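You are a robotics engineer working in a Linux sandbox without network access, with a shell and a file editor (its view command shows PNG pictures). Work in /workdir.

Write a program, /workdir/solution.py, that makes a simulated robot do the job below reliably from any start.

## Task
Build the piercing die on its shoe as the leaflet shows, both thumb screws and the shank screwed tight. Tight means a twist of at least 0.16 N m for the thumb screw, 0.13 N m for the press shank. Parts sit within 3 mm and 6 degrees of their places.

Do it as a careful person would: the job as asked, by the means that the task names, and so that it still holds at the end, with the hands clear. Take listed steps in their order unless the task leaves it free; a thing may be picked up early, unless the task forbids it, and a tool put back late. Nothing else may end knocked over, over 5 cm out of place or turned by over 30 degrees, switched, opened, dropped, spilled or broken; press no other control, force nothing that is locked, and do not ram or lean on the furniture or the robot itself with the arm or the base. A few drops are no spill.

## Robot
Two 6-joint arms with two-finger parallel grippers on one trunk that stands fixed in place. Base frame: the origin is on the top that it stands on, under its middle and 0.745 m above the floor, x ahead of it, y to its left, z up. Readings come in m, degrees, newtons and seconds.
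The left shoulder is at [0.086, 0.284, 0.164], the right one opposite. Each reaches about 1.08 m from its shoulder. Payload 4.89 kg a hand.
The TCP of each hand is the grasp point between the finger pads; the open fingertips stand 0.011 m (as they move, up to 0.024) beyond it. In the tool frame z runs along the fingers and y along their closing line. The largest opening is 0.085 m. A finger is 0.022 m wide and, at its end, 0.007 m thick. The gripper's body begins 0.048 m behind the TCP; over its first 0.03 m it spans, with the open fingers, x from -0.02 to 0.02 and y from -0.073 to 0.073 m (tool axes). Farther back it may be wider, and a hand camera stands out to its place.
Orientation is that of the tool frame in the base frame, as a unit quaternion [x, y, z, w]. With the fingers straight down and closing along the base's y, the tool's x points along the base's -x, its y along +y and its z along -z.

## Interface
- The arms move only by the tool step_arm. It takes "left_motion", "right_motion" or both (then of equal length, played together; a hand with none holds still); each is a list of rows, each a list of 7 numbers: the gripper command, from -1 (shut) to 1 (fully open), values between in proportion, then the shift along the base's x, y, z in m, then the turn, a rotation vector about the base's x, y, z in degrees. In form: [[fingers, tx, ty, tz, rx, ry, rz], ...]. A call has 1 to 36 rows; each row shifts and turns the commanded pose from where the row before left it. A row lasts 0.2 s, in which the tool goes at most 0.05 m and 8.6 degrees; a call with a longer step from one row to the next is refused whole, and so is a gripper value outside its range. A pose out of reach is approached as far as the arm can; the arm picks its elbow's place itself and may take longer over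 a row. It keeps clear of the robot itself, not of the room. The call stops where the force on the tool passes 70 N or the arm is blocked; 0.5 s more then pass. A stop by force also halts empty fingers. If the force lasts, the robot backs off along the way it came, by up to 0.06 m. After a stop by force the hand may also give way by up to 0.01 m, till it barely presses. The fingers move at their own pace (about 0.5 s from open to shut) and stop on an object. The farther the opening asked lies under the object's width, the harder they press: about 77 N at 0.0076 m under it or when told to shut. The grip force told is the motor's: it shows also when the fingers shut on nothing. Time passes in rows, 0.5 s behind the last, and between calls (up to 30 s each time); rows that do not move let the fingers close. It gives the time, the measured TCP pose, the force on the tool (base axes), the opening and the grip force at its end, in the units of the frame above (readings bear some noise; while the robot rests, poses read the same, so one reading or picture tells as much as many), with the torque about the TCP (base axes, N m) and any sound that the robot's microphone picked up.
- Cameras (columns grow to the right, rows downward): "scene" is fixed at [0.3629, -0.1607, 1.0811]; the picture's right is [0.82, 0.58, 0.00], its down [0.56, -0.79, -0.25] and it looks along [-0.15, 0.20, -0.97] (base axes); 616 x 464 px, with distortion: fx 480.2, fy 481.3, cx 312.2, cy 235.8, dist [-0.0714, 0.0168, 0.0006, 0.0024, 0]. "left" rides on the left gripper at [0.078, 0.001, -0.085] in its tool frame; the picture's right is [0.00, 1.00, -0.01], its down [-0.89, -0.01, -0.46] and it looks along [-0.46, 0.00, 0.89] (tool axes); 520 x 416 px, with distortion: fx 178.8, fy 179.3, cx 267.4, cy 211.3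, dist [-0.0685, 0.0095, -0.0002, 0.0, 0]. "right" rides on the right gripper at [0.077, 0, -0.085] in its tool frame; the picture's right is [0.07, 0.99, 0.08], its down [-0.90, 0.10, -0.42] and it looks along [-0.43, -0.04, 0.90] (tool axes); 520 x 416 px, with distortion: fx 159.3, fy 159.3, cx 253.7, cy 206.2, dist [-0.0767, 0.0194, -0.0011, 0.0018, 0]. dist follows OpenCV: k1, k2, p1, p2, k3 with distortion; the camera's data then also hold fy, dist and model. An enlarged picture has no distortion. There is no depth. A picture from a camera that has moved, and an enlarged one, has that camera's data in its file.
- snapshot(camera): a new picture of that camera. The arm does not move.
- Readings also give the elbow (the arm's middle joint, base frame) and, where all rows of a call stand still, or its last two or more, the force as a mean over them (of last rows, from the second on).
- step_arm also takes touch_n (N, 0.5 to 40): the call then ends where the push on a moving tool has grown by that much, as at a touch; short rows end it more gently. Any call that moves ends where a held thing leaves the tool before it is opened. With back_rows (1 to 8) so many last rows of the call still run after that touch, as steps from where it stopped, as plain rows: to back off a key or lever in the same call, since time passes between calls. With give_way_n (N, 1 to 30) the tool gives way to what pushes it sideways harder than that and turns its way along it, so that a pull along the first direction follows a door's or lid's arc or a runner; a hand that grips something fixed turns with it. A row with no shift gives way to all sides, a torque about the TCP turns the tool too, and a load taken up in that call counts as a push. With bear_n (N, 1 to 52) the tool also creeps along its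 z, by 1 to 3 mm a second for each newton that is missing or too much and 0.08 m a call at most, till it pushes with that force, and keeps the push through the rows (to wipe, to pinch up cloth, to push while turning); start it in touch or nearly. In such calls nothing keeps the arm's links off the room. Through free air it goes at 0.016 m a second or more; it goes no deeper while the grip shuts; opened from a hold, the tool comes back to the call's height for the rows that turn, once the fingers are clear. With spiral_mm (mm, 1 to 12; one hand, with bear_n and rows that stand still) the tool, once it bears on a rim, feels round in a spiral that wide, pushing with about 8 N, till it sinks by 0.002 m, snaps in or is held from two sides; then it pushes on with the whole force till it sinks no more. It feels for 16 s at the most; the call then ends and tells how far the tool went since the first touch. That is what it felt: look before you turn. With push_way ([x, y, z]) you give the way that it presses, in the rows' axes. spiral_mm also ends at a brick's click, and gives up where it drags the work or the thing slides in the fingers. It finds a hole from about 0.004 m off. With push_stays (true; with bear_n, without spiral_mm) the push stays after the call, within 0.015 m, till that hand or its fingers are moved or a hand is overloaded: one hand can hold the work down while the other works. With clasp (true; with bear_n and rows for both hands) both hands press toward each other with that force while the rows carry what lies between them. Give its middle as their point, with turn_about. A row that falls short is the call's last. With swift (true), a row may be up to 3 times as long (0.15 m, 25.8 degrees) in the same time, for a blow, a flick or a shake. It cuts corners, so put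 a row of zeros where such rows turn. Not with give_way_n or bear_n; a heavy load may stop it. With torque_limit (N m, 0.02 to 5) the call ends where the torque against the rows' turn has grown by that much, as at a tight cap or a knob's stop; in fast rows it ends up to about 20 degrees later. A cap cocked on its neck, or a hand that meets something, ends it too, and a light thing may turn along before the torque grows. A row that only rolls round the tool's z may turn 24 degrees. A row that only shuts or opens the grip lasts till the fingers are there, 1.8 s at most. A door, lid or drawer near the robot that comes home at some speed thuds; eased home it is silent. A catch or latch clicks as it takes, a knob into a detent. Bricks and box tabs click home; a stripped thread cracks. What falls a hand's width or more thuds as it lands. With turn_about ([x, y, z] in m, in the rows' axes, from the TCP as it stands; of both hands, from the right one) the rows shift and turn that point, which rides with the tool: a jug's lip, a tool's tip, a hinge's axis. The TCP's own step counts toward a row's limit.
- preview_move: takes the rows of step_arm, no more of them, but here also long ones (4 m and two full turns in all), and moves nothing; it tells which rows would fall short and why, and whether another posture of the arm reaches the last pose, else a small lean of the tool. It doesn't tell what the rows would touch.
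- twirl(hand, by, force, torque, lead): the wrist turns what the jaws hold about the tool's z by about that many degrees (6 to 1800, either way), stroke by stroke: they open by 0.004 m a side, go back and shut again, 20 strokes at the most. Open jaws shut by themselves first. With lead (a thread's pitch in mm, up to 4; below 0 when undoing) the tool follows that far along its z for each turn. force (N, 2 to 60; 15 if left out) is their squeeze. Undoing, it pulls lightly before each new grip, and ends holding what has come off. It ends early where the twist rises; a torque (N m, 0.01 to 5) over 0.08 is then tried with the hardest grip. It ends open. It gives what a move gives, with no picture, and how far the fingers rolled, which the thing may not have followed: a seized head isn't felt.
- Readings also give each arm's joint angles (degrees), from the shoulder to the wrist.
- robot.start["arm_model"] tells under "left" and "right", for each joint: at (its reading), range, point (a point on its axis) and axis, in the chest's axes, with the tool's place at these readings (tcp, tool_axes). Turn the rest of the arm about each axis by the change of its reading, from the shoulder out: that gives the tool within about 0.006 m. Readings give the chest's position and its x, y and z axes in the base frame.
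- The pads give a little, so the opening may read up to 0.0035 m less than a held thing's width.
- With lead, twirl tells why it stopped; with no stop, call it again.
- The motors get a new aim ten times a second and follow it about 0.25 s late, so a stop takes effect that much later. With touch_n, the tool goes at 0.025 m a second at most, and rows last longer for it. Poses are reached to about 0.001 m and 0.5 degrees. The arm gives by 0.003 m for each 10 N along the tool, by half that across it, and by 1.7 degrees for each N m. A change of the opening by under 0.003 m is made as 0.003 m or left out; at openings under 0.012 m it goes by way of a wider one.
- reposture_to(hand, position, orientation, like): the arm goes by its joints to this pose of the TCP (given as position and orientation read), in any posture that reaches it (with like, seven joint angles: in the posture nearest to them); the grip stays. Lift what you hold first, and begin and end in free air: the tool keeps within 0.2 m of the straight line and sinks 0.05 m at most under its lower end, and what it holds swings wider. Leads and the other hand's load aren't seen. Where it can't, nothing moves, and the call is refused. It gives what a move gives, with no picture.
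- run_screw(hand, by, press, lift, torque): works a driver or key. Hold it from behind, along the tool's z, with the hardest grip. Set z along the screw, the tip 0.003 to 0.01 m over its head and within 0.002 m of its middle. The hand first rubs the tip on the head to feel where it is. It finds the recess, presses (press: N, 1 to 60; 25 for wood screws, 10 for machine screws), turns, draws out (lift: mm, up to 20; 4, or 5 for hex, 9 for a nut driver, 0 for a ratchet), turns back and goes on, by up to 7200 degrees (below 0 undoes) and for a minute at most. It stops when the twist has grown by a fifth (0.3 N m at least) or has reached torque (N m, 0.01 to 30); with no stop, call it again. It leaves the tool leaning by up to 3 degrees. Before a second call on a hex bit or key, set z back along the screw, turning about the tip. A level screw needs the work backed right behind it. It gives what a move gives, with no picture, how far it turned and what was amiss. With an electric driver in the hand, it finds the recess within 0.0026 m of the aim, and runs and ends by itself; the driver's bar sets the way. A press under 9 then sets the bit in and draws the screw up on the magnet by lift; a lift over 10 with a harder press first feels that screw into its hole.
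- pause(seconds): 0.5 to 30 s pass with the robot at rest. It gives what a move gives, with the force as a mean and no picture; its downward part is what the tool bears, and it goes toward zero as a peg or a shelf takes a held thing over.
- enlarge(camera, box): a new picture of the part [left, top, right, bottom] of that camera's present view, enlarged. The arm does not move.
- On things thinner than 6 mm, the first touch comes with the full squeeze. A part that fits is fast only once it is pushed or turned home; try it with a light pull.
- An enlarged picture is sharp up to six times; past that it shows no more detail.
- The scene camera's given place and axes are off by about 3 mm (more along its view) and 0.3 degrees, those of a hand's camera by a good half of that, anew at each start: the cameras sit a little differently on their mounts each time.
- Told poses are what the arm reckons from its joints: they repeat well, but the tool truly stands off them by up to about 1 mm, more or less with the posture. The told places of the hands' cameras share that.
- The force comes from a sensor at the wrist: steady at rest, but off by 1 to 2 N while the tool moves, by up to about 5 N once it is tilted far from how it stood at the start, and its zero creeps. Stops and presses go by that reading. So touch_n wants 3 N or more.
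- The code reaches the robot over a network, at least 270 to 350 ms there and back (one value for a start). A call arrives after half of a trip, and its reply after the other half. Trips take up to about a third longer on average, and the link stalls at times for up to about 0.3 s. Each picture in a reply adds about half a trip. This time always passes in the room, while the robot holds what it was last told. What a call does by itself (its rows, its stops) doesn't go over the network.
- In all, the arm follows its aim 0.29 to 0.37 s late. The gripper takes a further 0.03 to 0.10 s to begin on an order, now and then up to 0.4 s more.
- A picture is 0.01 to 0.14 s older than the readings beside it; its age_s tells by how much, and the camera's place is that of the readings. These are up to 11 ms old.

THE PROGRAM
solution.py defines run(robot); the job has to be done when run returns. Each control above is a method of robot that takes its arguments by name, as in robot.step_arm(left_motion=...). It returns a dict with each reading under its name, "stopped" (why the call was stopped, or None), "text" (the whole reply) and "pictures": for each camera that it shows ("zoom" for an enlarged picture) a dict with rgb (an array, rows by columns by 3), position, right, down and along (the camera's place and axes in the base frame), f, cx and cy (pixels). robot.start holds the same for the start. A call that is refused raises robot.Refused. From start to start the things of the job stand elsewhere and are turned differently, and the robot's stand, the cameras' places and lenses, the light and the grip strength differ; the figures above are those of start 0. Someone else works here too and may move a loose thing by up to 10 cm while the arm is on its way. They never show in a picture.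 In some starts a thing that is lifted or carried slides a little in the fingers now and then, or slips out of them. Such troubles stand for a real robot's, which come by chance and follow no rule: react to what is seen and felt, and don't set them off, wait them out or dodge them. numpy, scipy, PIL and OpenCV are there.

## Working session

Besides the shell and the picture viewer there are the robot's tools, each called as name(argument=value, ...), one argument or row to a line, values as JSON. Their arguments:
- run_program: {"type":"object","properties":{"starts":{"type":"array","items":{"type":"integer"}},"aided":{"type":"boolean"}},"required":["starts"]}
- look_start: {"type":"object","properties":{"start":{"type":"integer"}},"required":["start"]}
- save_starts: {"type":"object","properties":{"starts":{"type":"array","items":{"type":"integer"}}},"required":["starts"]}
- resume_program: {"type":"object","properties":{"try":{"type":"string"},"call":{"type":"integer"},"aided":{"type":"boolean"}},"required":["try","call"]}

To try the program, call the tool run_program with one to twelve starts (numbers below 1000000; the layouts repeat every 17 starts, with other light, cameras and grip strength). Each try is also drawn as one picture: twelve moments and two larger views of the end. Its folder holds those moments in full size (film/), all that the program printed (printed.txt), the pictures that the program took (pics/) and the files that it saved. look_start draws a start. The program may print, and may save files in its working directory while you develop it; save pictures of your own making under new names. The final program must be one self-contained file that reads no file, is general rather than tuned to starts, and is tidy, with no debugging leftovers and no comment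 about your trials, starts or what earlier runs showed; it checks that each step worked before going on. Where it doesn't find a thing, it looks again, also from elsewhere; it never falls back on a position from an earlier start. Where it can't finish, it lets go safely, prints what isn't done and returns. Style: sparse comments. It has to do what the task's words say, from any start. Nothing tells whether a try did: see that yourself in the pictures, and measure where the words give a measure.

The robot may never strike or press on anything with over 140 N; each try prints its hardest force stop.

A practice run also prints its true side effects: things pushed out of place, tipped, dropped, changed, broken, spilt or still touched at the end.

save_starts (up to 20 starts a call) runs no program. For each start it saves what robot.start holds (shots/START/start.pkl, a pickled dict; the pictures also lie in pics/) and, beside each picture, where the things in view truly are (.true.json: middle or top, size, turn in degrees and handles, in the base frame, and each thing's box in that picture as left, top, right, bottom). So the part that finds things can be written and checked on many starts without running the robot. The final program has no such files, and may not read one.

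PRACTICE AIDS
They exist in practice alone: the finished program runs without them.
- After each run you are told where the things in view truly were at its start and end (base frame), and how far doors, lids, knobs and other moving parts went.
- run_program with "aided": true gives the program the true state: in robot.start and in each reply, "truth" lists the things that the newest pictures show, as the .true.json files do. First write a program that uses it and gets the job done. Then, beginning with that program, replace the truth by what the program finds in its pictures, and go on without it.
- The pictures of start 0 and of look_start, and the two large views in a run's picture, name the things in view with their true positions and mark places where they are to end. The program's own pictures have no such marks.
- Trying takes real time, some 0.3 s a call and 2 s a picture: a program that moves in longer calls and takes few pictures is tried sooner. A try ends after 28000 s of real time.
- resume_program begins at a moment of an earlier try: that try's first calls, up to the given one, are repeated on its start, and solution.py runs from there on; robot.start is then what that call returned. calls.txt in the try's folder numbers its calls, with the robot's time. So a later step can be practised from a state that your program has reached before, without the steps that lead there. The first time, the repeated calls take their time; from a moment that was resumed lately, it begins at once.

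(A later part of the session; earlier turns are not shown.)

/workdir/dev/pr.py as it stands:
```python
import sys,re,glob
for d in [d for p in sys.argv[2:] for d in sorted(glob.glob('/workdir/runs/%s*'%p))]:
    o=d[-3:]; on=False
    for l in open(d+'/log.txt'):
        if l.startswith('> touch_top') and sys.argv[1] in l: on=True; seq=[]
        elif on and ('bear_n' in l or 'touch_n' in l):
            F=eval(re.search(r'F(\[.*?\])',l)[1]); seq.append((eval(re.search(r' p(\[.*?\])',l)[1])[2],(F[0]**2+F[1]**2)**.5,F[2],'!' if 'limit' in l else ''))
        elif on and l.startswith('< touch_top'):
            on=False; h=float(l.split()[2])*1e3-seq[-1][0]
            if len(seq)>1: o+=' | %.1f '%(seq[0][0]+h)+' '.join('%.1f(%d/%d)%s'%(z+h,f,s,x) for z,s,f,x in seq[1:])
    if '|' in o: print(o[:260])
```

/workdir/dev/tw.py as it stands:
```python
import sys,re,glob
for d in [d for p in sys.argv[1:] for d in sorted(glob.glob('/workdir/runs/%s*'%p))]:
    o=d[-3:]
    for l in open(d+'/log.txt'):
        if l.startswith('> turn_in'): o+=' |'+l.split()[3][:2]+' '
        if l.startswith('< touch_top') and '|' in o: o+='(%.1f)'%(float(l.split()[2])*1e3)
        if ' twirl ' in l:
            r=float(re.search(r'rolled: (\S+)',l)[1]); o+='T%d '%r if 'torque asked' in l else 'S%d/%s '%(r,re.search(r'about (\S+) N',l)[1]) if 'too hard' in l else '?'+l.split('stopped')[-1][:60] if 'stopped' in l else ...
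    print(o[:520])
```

```bash
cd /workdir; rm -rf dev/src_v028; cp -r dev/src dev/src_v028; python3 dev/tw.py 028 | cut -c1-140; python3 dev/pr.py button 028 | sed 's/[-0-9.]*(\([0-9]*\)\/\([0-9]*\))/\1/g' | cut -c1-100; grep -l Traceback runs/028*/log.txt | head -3
```

```text
182 |sc (3.6)... |sc (3.6)......T62 T0 (-0.0) |sc (1.8)...T39 T1 (-0.3) |sh (6.3).....T191 T0 (-0.1)
183 |sc (4.0).... |sc (4.2)..........T8 T0 (-0.6) |sc (2.4).......T38 T0 (-0.6) |sh (6.1).........T38 T6 (-0.4)
184 |sc (5.9)... |sc (5.8)...........T109 T1 (0.0) |sc (3.9)......T29 T0 (0.0) |sh (8.1).........T29 T1 (0.2)
185 |sc (5.5)... |sc (5.5)..........T136 T1 (-0.3) |sc (3.5).....T110 T1 (-0.2) |sh (8.2).........T88 T1 (-0.1)
186 |sc (4.5)... |sc (4.5)........T134 T1 (-0.0) |sc (2.7).....T100 T1 (-0.2) |sh (8.2).........T38 T0 (-0.1)
187 |sc (4.2)... |sc (4.1)........T134 T1 (-0.4) |sc (2.2)....T18 T1 (-0.4) |sh (6.6)........T0 T1 (-0.4)
188 |sc (3.4).... |sc (3.2)...............T6 T6 (-0.5) |sc (1.7).....S120/0.25 .......T34 T33 (-0.5) |sh (6.7).........T74 T6 (-0.2)
189 |sc (4.9)... |sc (5.1)........T28 T0 (-0.0) |sc (3.3).....T29 T0 (0.1) |sh (6.0).....T87 T1 (-0.0)
190 |sc (4.2).... |sc (4.1).........T82 T1 (-0.5) |sc (2.5).......T19 T0 (-0.4) |sh (6.7).........T9 T1 (-0.3)
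191 |sc (4.3)... |sc (4.4)........T132 T0 (0.2) |sc (2.4)....T107 T1 (0.0) |sh (6.7)........T0 T0 (0.1)
192 |sc (5.6).... |sc (5.4)..........T81 T1 (0.3) |sc (3.6).......T108 T1 (0.3) |sh (7.6).........T9 T1 (0.5)
193 |sc (5.5)... |sc (5.6).......T186 T0 (0.5) |sc (3.6)....T186 T0 (0.5) |sh (7.2).....T165 T1 (0.7)
182 | 7.4 16 19 26 | 9.3 14 22 25 32
183 | 3.3 14 | 4.6 14
184 | 6.7 11 21 | 6.3 12 20
185 | 5.7 12 19 | 7.3 13 20
186 | 7.8 13 21 | 7.8 14 19 24 33
187 | 8.4 13 21 23 | 7.3 13 18 27
188 | 4.8 13 | 7.6 12 19
189 | 9.3 14 21 26 33 38 43 51 | 9.3 14 21 26 33 38 44 49
190 | 5.1 13 | 4.9 14
191 | 5.3 14
192 | 7.3 14 | 8.0 13 20
193 | 4.9 16
```

```bash
cd /workdir && cat dev/build.py && wc -l dev/src/*.py && cat dev/src/a_parts.py dev/src/b_vision.py
```

```text
import sys, glob
s=''.join(open(f).read() for f in sorted(glob.glob('/workdir/dev/src/*.py')))
open('/workdir/dev/main.py','w').write(s)
if 'final' not in sys.argv:
    h=open('/workdir/dev/hooks.py').read()
    h=h.replace('HOOK_JOB',repr(open('/workdir/dev/hook_job.txt').read().split())).replace('HOOK_KEEP',repr(open('/workdir/dev/hook_keep.txt').read().split()))
    s+=h
    for extra in sys.argv[1:]: s+='\n'+open(extra).read()
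open('/workdir/solution.py','w').write(s)
compile(s,'solution.py','exec')
   76 dev/src/a_parts.py
  188 dev/src/b_vision.py
  495 dev/src/c_find.py
  236 dev/src/d_arm.py
  174 dev/src/e_move.py
  666 dev/src/f_job.py
 1835 total
"""Builds the piercing die on its shoe, in the order of the leaflet."""
from collections import Counter
from contextlib import suppress
from dataclasses import dataclass, field, replace
from functools import cache, partial
from itertools import product

import cv2
import numpy as np
from scipy.optimize import least_squares
from scipy.spatial import KDTree
from scipy.spatial.distance import cdist
from scipy.spatial.transform import Rotation

UP = np.array([0.0, 0.0, 1.0])


class Trouble(Exception):
    """A step did not work."""


class Slipped(Trouble):
    """The held part has left the fingers."""


# ---------------------------------------------------------------- the kit


@dataclass(frozen=True)
class Kind:
    """A part in drawing units (about a millimetre; the true scale is measured on the shoe)."""

    name: str
    colour: str
    width: float
    height: float
    length: float = 0  # 0 for round parts
    rims: tuple = ()  # circles seen from above: x, y, radius, depth under the top
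    grip: float = 0  # how far the fingertips reach under the top
    stem: tuple = ()  # width and length of each thinner piece under the head
    chamfer: float = 1  # at the lower end
    push: float = 15  # N that it may be pressed home with
    twist: float = 0  # N m that count as tight


def pair(x, radius, depth=0):
    return (x, 0, radius, depth), (-x, 0, radius, depth)


PILLAR_X, SCREW_X, PUNCH_X = 68.4, 46.3, 25.1
PIN_SEATS = ((0, 38.2), (43.4, -38.2), (-43.4, -38.2))

SHOE = Kind("shoe", "grey", 107.6, 32, 195.4,
            pair(PILLAR_X, 8.6, depth=0.7) + pair(PUNCH_X, 11.8, depth=0.5) + tuple((*p, 4.6, 0.7) for p in PIN_SEATS))
CLAMP = Kind("clamp", "black", 38, 14, 28)
FOOT = Kind("arm foot", "black", 210, 11, 210)
RACK = Kind("rack", "wood", 100, 19.5, 180)
PIN = Kind("gauge pin", "black", 13, 30, rims=((0, 0, 5.5, 0), (0, 0, 6.5, 1)), grip=14, stem=((7.8, 12),), chamfer=2, push=50)
BUTTON = Kind("die button", "brass", 22, 24, rims=((0, 0, 10.1, 0), (0, 0, 4.75, 0)), grip=12, push=52)
PILLAR = Kind("guide pillar", "steel", 16, 108, rims=((0, 0, 6, 0), (0, 0, 8, 2)), grip=28, chamfer=2, push=50)
RING = Kind("spacer ring", "black", 25, 18, rims=((0, 0, 12.1, 0), (0, 0, 9.3, 0)), grip=11, chamfer=0.6)
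STRIPPER = Kind("stripper plate", "green", 43.7, 8, 171.5, pair(PILLAR_X, 9.1) + pair(PUNCH_X, 5.2), grip=12)
SPRING = Kind("die spring", "red", 32, 38, rims=((0, 0, 15.6, 0), (0, 0, 9.2, 0)), grip=24, chamfer=0.5)
PUNCH_PLATE = Kind("punch plate", "steel", 43.5, 10, 171.5, pair(PILLAR_X, 9.6) + pair(SCREW_X, 4.3) + pair(PUNCH_X, 5.8), grip=14)
PUNCH = Kind("piercing punch", "steel", 14, 62, rims=((0, 0, 6, 0), (0, 0, 7, 1)), grip=13, stem=((9, 52),), chamfer=0.3)
TOP_PLATE = Kind("top plate", "blue", 43.6, 14, 115.3, pair(SCREW_X, 4) + ((0, 0, 7.2, 0),), grip=12.3)
SCREW = Kind("thumb screw", "black", 23.6, 39.5, rims=((0, 0, 11.2, 0),), grip=12, stem=((10, 10), (6, 19.5)), chamfer=0.5, twist=0.16)
SHANK = Kind("press shank", "steel", 25, 50, rims=((0, 0, 11, 0), (0, 0, 12.5, 1.5)), grip=18, stem=((12, 8),), chamfer=1.5, twist=0.13)

KIT = {PIN: 3, BUTTON: 2, PILLAR: 2, RING: 2, STRIPPER: 1, SPRING: 2, PUNCH_PLATE: 1, PUNCH: 2, TOP_PLATE: 1, SCREW: 2,
       SHANK: 1}
RACKED = {PILLAR: 114, PIN: 36, PUNCH: 68, SCREW: 45.5, SHANK: 64}  # their tops' heights in the racks
RACK_LOADS = (PILLAR, PIN), (PUNCH, SCREW, SHANK)
ON_STAND = STRIPPER, PUNCH_PLATE


# ---------------------------------------------------------------- pictures


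def turn(degrees):
    return Rotation.from_euler("z", degrees, degrees=True).as_matrix()


def pitched(degrees):
    c, s = np.cos(np.radians(degrees)), np.sin(np.radians(degrees))
    return np.array([[c, 0, s], [0, 1, 0], [-s, 0, c]])


def wrap(angle, period=360.0):
    return (angle + period / 2) % period - period / 2


def unit(v):
    return v / (np.linalg.norm(v, axis=-1, keepdims=True) + 1e-12)


class View:
    """An enlarged picture. `fix` corrects the told camera pose: shift and turn in camera axes."""

    def __init__(self, picture, fix, hulls=()):
        self.rgb = cv2.GaussianBlur(picture["rgb"].astype(np.float32), (0, 0), 0.8)
        self.log = np.log(self.rgb + 25)
        self.told_place = np.array(picture["position"], float)
        self.told_axes = np.array([picture[k] for k in ("right", "down", "along")], float)
        self.f = picture["f"]
        self.centre = np.array([picture["cx"], picture["cy"]])
        self.correct(fix)
        self.free = np.zeros(self.rgb.shape[:2], np.float32)  # where the hand is not in the way
        self.free[2:-2, 2:-2] = 1
        for hull in hulls:
            self.paint(self.free, hull, 0)
        self.worth = np.ones_like(self.free)  # how much the edges count
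        self.fields = cache(lambda blur: edge_fields(cv2.GaussianBlur(self.log, (0, 0), blur), 0.04 / blur, self.worth))

    def correct(self, fix):
        self.place = self.told_place + fix[:3] @ self.told_axes
        self.axes = Rotation.from_rotvec(fix[3:]).as_matrix() @ self.told_axes

    def paint(self, image, points, value):
        corners = np.clip(self.project(points), -20000, 20000).round().astype(np.int32)
        cv2.fillConvexPoly(image, cv2.convexHull(corners), value)

    def project(self, points):
        local = (points - self.place) @ self.axes.T
        return local[..., :2] / np.maximum(local[..., 2:], 0.005) * self.f + self.centre

    def laid_flat(self, image, corner, step, shape):
        lens = np.array([[self.f, 0, self.centre[0]], [0, self.f, self.centre[1]], [0, 0, 1]])
        grid = np.column_stack([(0, step, 0), (step, 0, 0), corner - self.place])
        return cv2.warpPerspective(image, lens @ self.axes @ grid, shape[::-1], flags=cv2.INTER_LINEAR | cv2.WARP_INVERSE_MAP)

    def pixel(self, point):
        return float((point - self.place) @ self.axes[2]) / self.f

    def sees(self, points):
        return sample(self.free, self.project(np.atleast_2d(points))[None])[0] > 0.99


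def sample(image, pixels):
    return cv2.remap(image, np.clip(pixels, -9, 9999).astype(np.float32), None, cv2.INTER_LINEAR)


# Edges are arrays of rows [point, tangent].
def circle(x, y, radius, z=0.0, count=48):
    a = np.arange(count) * 2 * np.pi / count
    c, s, o = np.cos(a), np.sin(a), np.zeros(count)
    return np.column_stack([x + radius * c, y + radius * s, z + o, -s, c, o])


def line(a, b, count):
    a, b = np.array(a, float), np.array(b, float)
    t = (np.arange(count)[:, None] + 0.5) / count
    return np.hstack([a + t * (b - a), np.tile(unit(b - a), (count, 1))])


def placed(edges, origin, axes, scale=1.0):
    return np.hstack([origin + scale * edges[:, :3] @ axes.T, edges[:, 3:] @ axes.T])


def edge_fields(log, floor, worth):
    """The direction of the edges, as cosine and sine of twice the gradient's angle; faint ones count less."""
    vivid = log + 2 * (log - log.mean(2, keepdims=True))
    gx, gy = (cv2.Sobel(vivid, cv2.CV_32F, i, 1 - i) / 8 for i in (0, 1))
    xx, yy, xy = (np.einsum("ijk,ijk->ij", a, b) / 3 for a, b in ((gx, gx), (gy, gy), (gx, gy)))
    return np.dstack([xx - yy, 2 * xy]) * (worth / (xx + yy + floor**2))[..., None]


def edge_scores(view, models, blur):
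    """How well the picture bears out each of many edge models."""
    pixels = view.project(models[..., :3])
    u, v = np.moveaxis(unit(view.project(models[..., :3] + 1e-4 * models[..., 3:]) - pixels), -1, 0)
    found, free = sample(view.fields(blur), pixels), sample(view.free, pixels)
    return (free * (found[..., 0] * (u * u - v * v) - found[..., 1] * 2 * u * v)).sum(1) / np.maximum(free.sum(1), 0.6 * u.shape[1])


class Plane:
    """The pictures laid onto a level plane: mean colour and mean edge direction per cell."""

    def __init__(self, views, z, low, high, step):
        self.low, self.step, self.z = np.array(low, float), step, z
        x, y = (np.arange(low[i], high[i], step) for i in (0, 1))
        self.xy = np.stack(np.meshgrid(x, y, indexing="ij"), -1)
        total = np.zeros((len(x), len(y), 5), np.float32)
        weights = np.zeros((len(x), len(y)), np.float32)
        for view in views:
            free = cv2.erode(view.laid_flat(view.free, (x[0], y[0], z), step, weights.shape), np.ones((5, 5))) > 0.99
            if not free.any():
                continue
            column, row, columns, rows = cv2.boundingRect(free.astype(np.uint8))
            part = np.s_[row:row + rows, column:column + columns]
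            blurred = cv2.GaussianBlur(view.log, (0, 0), max(0.4 * step * view.f / (view.place[2] - z), 0.3))
            log, worth = (view.laid_flat(image, (x[row], y[column], z), step, (rows, columns)) for image in (blurred, view.worth))
            aside = (x[part[0], None] - view.place[0]) ** 2 + (y[part[1]] - view.place[1]) ** 2
            weight = free[part] / (1 + aside / (view.place[2] - z) ** 2).astype(np.float32) ** 4
            total[part] += weight[..., None] * np.dstack([log, edge_fields(log, 0.03, worth)])
            weights[part] += weight
        total /= weights[..., None] + 1e-6
        self.seen = weights > 0
        self.log = total[..., :3]
        self.fields = [np.ascontiguousarray(total[..., i]) for i in (3, 4)]

    def gather(self, field, points, values):
        """At each cell, the mean of `values` times the field at these offsets."""
        cells = points[:, :2] / self.step
        half = int(np.abs(cells).max()) + 2
        kernel = np.zeros((2 * half + 1, 2 * half + 1), np.float32)
        whole = np.floor(cells).astype(int)
        for corner in ((0, 0), (0, 1), (1, 0), (1, 1)):
            share = np.prod(1 - np.abs(cells - whole - corner), axis=1)
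            np.add.at(kernel, tuple((whole + corner + half).T), share * values)
        return cv2.filter2D(field, -1, kernel / len(points), borderType=cv2.BORDER_CONSTANT)

    def match(self, edges):
        tx, ty = edges[:, 3], edges[:, 4]
        return self.gather(self.fields[0], edges, ty * ty - tx * tx) + self.gather(self.fields[1], edges, -2 * tx * ty)


def find_edges(view, edges, band):
    """For each model point, the strongest picture edge across it within `band` metres."""
    pixels = view.project(edges[:, :3])
    along = unit(view.project(edges[:, :3] + 1e-4 * edges[:, 3:]) - pixels)
    normal = along[:, ::-1] * [1, -1]
    reach = max(band / view.pixel(edges[:, :3].mean(0)), 1.5)
    offsets = np.arange(-np.ceil(reach) - 1, np.ceil(reach) + 1.1, 0.5)
    across = pixels[:, None] + offsets[:, None] * normal[:, None]
    profile = sum(sample(view.rgb, across + k * along[:, None]) for k in (-1.5, 0, 1.5)) / 3
    profile /= profile.mean(1, keepdims=True) + 25
    slope = np.sqrt(((profile[:, 2:] - profile[:, :-2]) ** 2).mean(2))
    before, here, after = slope[:, :-2], slope[:, 1:-1], slope[:, 2:]
    offsets = offsets[2:-2]
    peaks = here * ((here >= before) & (here >= after))
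    best = np.arange(len(edges)), (np.sqrt(peaks) * np.exp(-0.7 * (offsets / reach) ** 2)).argmax(1)
    bend = np.minimum(before[best] - 2 * here[best] + after[best], -1e-9)
    shift = offsets[best[1]] + np.clip(0.25 * (before[best] - after[best]) / bend, -0.5, 0.5)
    free = sample(view.free, across).min(1) > 0.99
    weight = free * peaks[best] ** 2 / (peaks[best] ** 2 + 0.025**2)
    return pixels + shift[:, None] * normal, normal, weight, free


def fit(views, model, start, spread, bands=(0.0015, 0.0008, 0.0005)):
    """Fits `model(parameters, view) -> edges` to the pictures; `spread` is how far each may stray.

    Returns the parameters and the share of the visible edges that the pictures bear out."""
    start, spread = np.array(start, float), np.array(spread, float)
    change = np.zeros(len(start))
    for band in bands:
        found = [find_edges(view, model(start + change * spread, view), band) for view in views]
        weight, free = (np.concatenate([f[i] for f in found]) for i in (2, 3))

        def misses(c):
            return np.concatenate([((view.project(model(start + c * spread, view)[:, :3]) - f[0]) * f[1]).sum(1)
                                   for view, f in zip(views, found)])

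        miss = misses(change)
        slopes = np.column_stack([(misses(change + 0.01 * e) - miss) / 0.01 for e in np.eye(len(start))])
        step = np.zeros(len(start))
        for soft in (4, 2, 1, 0.7, 0.7, 0.7):
            w = 0.25 * weight / (1 + ((miss + slopes @ step) / soft) ** 2)
            step = -np.linalg.solve(slopes.T * w @ slopes + np.eye(len(start)), slopes.T @ (w * miss) + change)
        change += step
    support = weight * np.exp(-0.5 * (miss + slopes @ step) ** 2)
    return start + change * spread, float(support.sum() / max(free.sum(), 0.3 * len(free)))
```

```bash
cd /workdir && sed -n 1,260p dev/src/c_find.py
```

```text
# ---------------------------------------------------------------- finding things


@dataclass(eq=False)
class Thing:
    """A part: the middle of its top face and its axes (x along a plate, z out of the top)."""

    kind: Kind
    top: np.ndarray
    axes: np.ndarray = field(default_factory=lambda: np.eye(3))
    trust: float = 1.0
    fallen: bool = False

    @property
    def yaw(self):
        return np.degrees(np.arctan2(-self.axes[0, 1], self.axes[1, 1]))

    @property
    def tilt(self):
        return float(np.degrees(np.arccos(np.clip(self.axes[2, 2], -1, 1))))

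    @property
    def lying(self):
        return 45 < self.tilt < 135

    @property
    def overturned(self):
        return self.tilt > (135 if self.kind.length else 45)

    def at(self, points):
        return self.top + np.asarray(points) @ self.axes.T

    def local(self, points):
        return (points - self.top) @ self.axes


def squared(thing):
    """The same thing; a round one is turned about its own axis till its y axis is level."""
    x, y, _ = thing.axes[:, 2]
    return thing if thing.kind.length else replace(thing, axes=turn(np.degrees(np.arctan2(y, x + 1e-6))) @ pitched(thing.tilt))


def corners(kind, z=0.0):
    return np.array([[-1, -1, 1], [1, -1, 1], [1, 1, 1], [-1, 1, 1]]) * [kind.length / 2, kind.width / 2, z]


def outline(kind, z=0.0):
    if not kind.length:
        return circle(0, 0, kind.width / 2, z, 24)
    c = corners(kind, z)
    return np.vstack([line(c[i - 1], c[i], int(np.linalg.norm(c[i] - c[i - 1]) / 2.5)) for i in range(4)])


def top_edges(kind):
    rims = [circle(x, y, radius, -depth) for x, y, radius, depth in kind.rims]
    return np.vstack(rims + [outline(kind)] * bool(kind.length))


def sections(kind):
    """A round part as cylinders: radius, upper depth, lower depth."""
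    depths = kind.height - np.cumsum([0] + [length for _, length in kind.stem[::-1]])[::-1]
    radii = [kind.width / 2] + [width / 2 for width, _ in kind.stem]
    return list(zip(radii, [0, *depths], depths))


@cache
def surface(kind):
    """Points on a part's sides and top, too close together for a finger to pass between."""
    def spaced(low, high, step):
        return np.linspace(low, high, int((high - low) / step) + 2)

    if not kind.length:
        return np.vstack([circle(0, 0, radius, -depth, 24)[:, :3] for radius, upper, lower in sections(kind)
                          for depth in spaced(upper, lower, 12)])
    x, y = kind.length / 2, kind.width / 2
    top = [(a, b, 0) for a in spaced(-x, x, 8) for b in spaced(-y, y, 8)]
    return np.vstack([top] + [outline(kind, -depth)[:, :3] for depth in spaced(0, kind.height, 12)])


def bore(kind):
    return kind.rims[1][2] if kind in (BUTTON, RING, SPRING) else 0


@cache
def profile(kind):
    """The depths and radii of a round part's corners."""
    points = [(depth, radius) for radius, upper, lower in sections(kind) for depth in (upper + 0.01, lower)]
    (_, head), (_, foot), face = points[0], points[-1], kind.rims[0][2]
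    return np.array([(0, face), (head - face, head), *points[1:-1], (kind.height - kind.chamfer, foot),
                     (kind.height, foot - 0.6 * kind.chamfer)])


def visible_edges(kind, eye):
    """A part's outline and the end that faces `eye`, a place in its own frame."""
    if kind.length:
        return placed(top_edges(kind), -UP * kind.height * (eye[2] < 0), np.eye(3))
    edges = [circle(0, 0, radius, -depth, int(2 * radius) + 24) for depth, radius in profile(kind)]
    bearing, distance = np.arctan2(eye[1], eye[0]), np.hypot(*eye[:2])
    for (radius, upper, lower), side in product(sections(kind), (-1, 1)):
        a = bearing + side * np.arccos(min(radius / (distance + 1e-9), 1))
        x, y = radius * np.cos(a), radius * np.sin(a)
        edges.append(line((x, y, -upper - 1), (x, y, 1 - lower), int(4 * np.sqrt((lower - upper) * distance / np.linalg.norm(eye))) + 1))
    edges = np.vstack(edges)
    sight = unit(eye - edges[:, :3])
    across = np.cross(sight, edges[:, 3:])
    rays = edges[:, :3] + np.linspace(-1, 1, 31)[:, None, None] * kind.height * sight + [[0.35 * unit(across)], [-0.35 * unit(across)]]
    solid = np.hypot(rays[..., 0], rays[..., 1]) < np.interp(-rays[..., 2], *profile(kind).T, 0, 0)
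    edges = [edges[~solid.any(1).all(0) & (np.linalg.norm(across, axis=1) > 0.15 + 0.45 * (edges[:, 5] == 0))]]
    if abs(eye[2]) > 0.6 * distance:
        rims = profile(kind)[[0] if eye[2] > 0 else [-1, 2] if kind.stem else [-1]]
        edges += [circle(0, 0, r, -depth, int(2 * r) + 24) for depth, r in (*rims, (rims[0, 0], bore(kind))) if r]
    return np.vstack(edges)


def face_points(kind, tilt=0):
    """Points that show a part's colour from above."""
    if kind.length:
        x, y = 0.45 * kind.length, 0.4 * kind.width
        return np.vstack([line((-x, side * y, 0), (x, side * y, 0), 20) for side in (-1, 1)])
    radius, _, head = sections(kind)[0]
    if 45 < tilt < 135:
        return np.vstack([line((0, y * radius, -2), (0, y * radius, 2 - head), 8) for y in (-0.4, 0, 0.4)])
    return circle(0, 0, (radius + bore(kind)) / 2, -head * (tilt > 90), 16)


def lying_tilt(kind):
    """The tilt of a round part that lies on its side."""
    return {PUNCH: 87, SCREW: 73}.get(kind, 90)


def ramp(value, zero, one):
    return np.clip((value - zero) / (one - zero), 0, 1)


def likeness(colour, log):
    """How well white-balanced log colours fit a named colour, from 0 to 1."""
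    warm, yellow, light = log[..., 0] - log[..., 1], log[..., 1] - log[..., 2], log.mean(-1)
    neutral = ramp(np.hypot(warm - 0.02, yellow - 0.02), 0.17, 0.09)
    return {
        "red": lambda: ramp(warm, 0.33, 0.48),
        "green": lambda: ramp(warm, -0.08, -0.18) * ramp(yellow, -0.1, 0.02),
        "blue": lambda: ramp(warm + yellow, -0.15, -0.33) * ramp(yellow, 0.0, -0.1),
        "brass": lambda: np.maximum(ramp(yellow, 0.1, 0.3), ramp(light, 0.5, 0.7)) * ramp(warm, 0.5, 0.35),
        "wood": lambda: ramp(warm + yellow, 0.15, 0.3) * ramp(light, -0.25, -0.05),
        "black": lambda: neutral * ramp(light, 0.45, 0.2),
        "steel": lambda: np.maximum(neutral, ramp(light, 0.6, 0.75)) * ramp(light, -0.6, -0.35),
        "grey": lambda: neutral,
    }[colour]().astype(np.float32)


class Bench:
    """What is known of the bench: the shoe, the racks, the parts that lie about and those built in."""

    SLOTS = np.array([(x, y, 0) for x in (-60, 0, 60) for y in (-25, 0, 25)])
    STAND = 0.02

    def __init__(self):
        self.mm = 0.00096
        self.white = np.zeros(3)
        self.shoe = None
        self.racks, self.loose, self.built = [], [], []
        self.missed = []  # parts as they were thought to lie when a pick failed

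    @property
    def level(self):
        return self.shoe.top[2] - SHOE.height * self.mm

    def things(self):
        if self.shoe is None:
            return []
        clamps = [Thing(CLAMP, self.shoe.at(np.array([x, 0, CLAMP.height - SHOE.height]) * self.mm), self.shoe.axes) for x in (-112, 112)]
        feet = [Thing(FOOT, np.r_[base, self.rest_height(FOOT)]) for base in BASES.values()]
        return [self.shoe] + clamps + feet + self.racks + self.loose + self.built

    def floor(self, xy):
        return max([self.level] + [t.top[2] for t in self.things() if t.kind.length and self.covers(t, xy)])

    def needed(self, kind):
        return KIT[kind] - sum(t.kind is kind for t in self.built)

    def stock(self, kind):
        return sorted((t for t in self.loose if t.kind is kind), key=lambda t: -t.trust)[:self.needed(kind)]

    def missing(self):
        return [kind for kind in KIT if len(self.stock(kind)) < self.needed(kind)]

    def rest_height(self, kind):
        return self.level + RACKED.get(kind, kind.height) * self.mm + self.STAND * (kind in ON_STAND)

    def edges(self, thing):
        return placed(top_edges(thing.kind), thing.top, thing.axes, self.mm)

    def skin(self, thing):
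        return thing.at(surface(thing.kind) * self.mm)

    def middle(self, thing):
        return thing.at(-UP * thing.kind.height * self.mm / 2)

    def turned(self, thing, spin):
        middle = self.middle(thing)
        return replace(thing, top=middle + spin @ (thing.top - middle), axes=spin @ thing.axes)

    def flipped(self, thing):
        return squared(self.turned(thing, thing.axes @ np.diag([1, -1, -1]) @ thing.axes.T))

    def apart(self, a, b):
        return np.linalg.norm(self.middle(a) - self.middle(b))

    def doubt(self, thing):
        self.loose.remove(thing)
        self.missed.append(thing)

    def misses(self, thing):
        return sum(t.kind is thing.kind and self.apart(t, thing) < 0.008 for t in self.missed)

    def covers(self, thing, xy, margin=0.0):
        d = np.abs((xy - thing.top[:2]) @ thing.axes[:2, :2])
        half = np.array([thing.kind.length or thing.kind.width, thing.kind.width]) * self.mm / 2
        return (d < half + margin).all(-1)

    def search(self, views, kind, z, low, high, yaws=None, scales=(1.0,), count=1, allowed=None, tinted=True, step=None, tilt=0):
        """The best matches of a kind with its top at height z, as (score, thing, scale)."""
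        if kind.length and yaws is None:
            rough = self.search(views, kind, z, low, high, np.arange(0, 180, 4.0), scales, count + 4, allowed, tinted, 0.0032)
            fine = [self.search(views, kind, z, t.top[:2] - 0.005, t.top[:2] + 0.005, t.yaw + np.arange(-3, 3.1, 1.5))[0]
                    for score, t, _ in rough if score > 0.2]
            return sorted(fine, key=lambda match: -match[0])[:count]
        step = step or (0.0016 if kind.length else 0.0008)
        pad = max(0.6 * kind.length, 0.6 * kind.width, kind.height * bool(tilt)) * self.mm + 0.004
        plane = Plane(views, z, np.array(low) - pad, np.array(high) + pad, step)
        tint = likeness(kind.colour, plane.log - self.white) if tinted else plane.seen.astype(np.float32)
        seen = plane.seen.astype(np.float32)
        options = [(yaw, scale) for yaw in ([0.0] if yaws is None else yaws) for scale in scales]
        model = visible_edges(kind, 1e5 * pitched(tilt)[2]) if tilt else top_edges(kind), face_points(kind, tilt)
        best, choice = np.zeros(seen.shape), np.zeros(seen.shape, int)
        for i, (yaw, scale) in enumerate(options):
            edges, face = (placed(e, 0, turn(yaw) @ pitched(tilt), self.mm * scale) for e in model)
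            visible = np.maximum(plane.gather(seen, face, 1), 0.6)
            score = plane.match(edges) / visible * ramp(plane.gather(tint * seen, face, 1) / visible, 0.2, 0.75)
            choice[score > best] = i
            best = np.maximum(best, score)
        if bore(kind) and not tilt:
            light = np.ascontiguousarray(plane.log.mean(2))
            inside = plane.gather(light, circle(0, 0, bore(kind) * 0.5 * self.mm), 1)
            best *= ramp(plane.gather(light, face, 1) - inside, 0.02, 0.15)
        best *= ((plane.xy >= low) & (plane.xy <= high)).all(2)
        if allowed:
            best *= allowed(plane.xy)
        found = []
        for _ in range(count):
            cell = np.unravel_index(best.argmax(), best.shape)
            yaw, scale = options[choice[cell]]
            top = np.r_[plane.xy[cell], z - (tilt == 180) * sections(kind)[0][2] * self.mm]
            found.append((best[cell], Thing(kind, top, turn(yaw) @ pitched(tilt)), scale))
            best[self.covers(found[-1][1], plane.xy, kind.width * self.mm * 0.2)] = 0
        return found

    def refine(self, views, thing, rise=0.0002, bands=(0.0015, 0.0008, 0.0005)):
        """Fits a level part; its height may stray by about `rise`."""
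        def moved(p):
```

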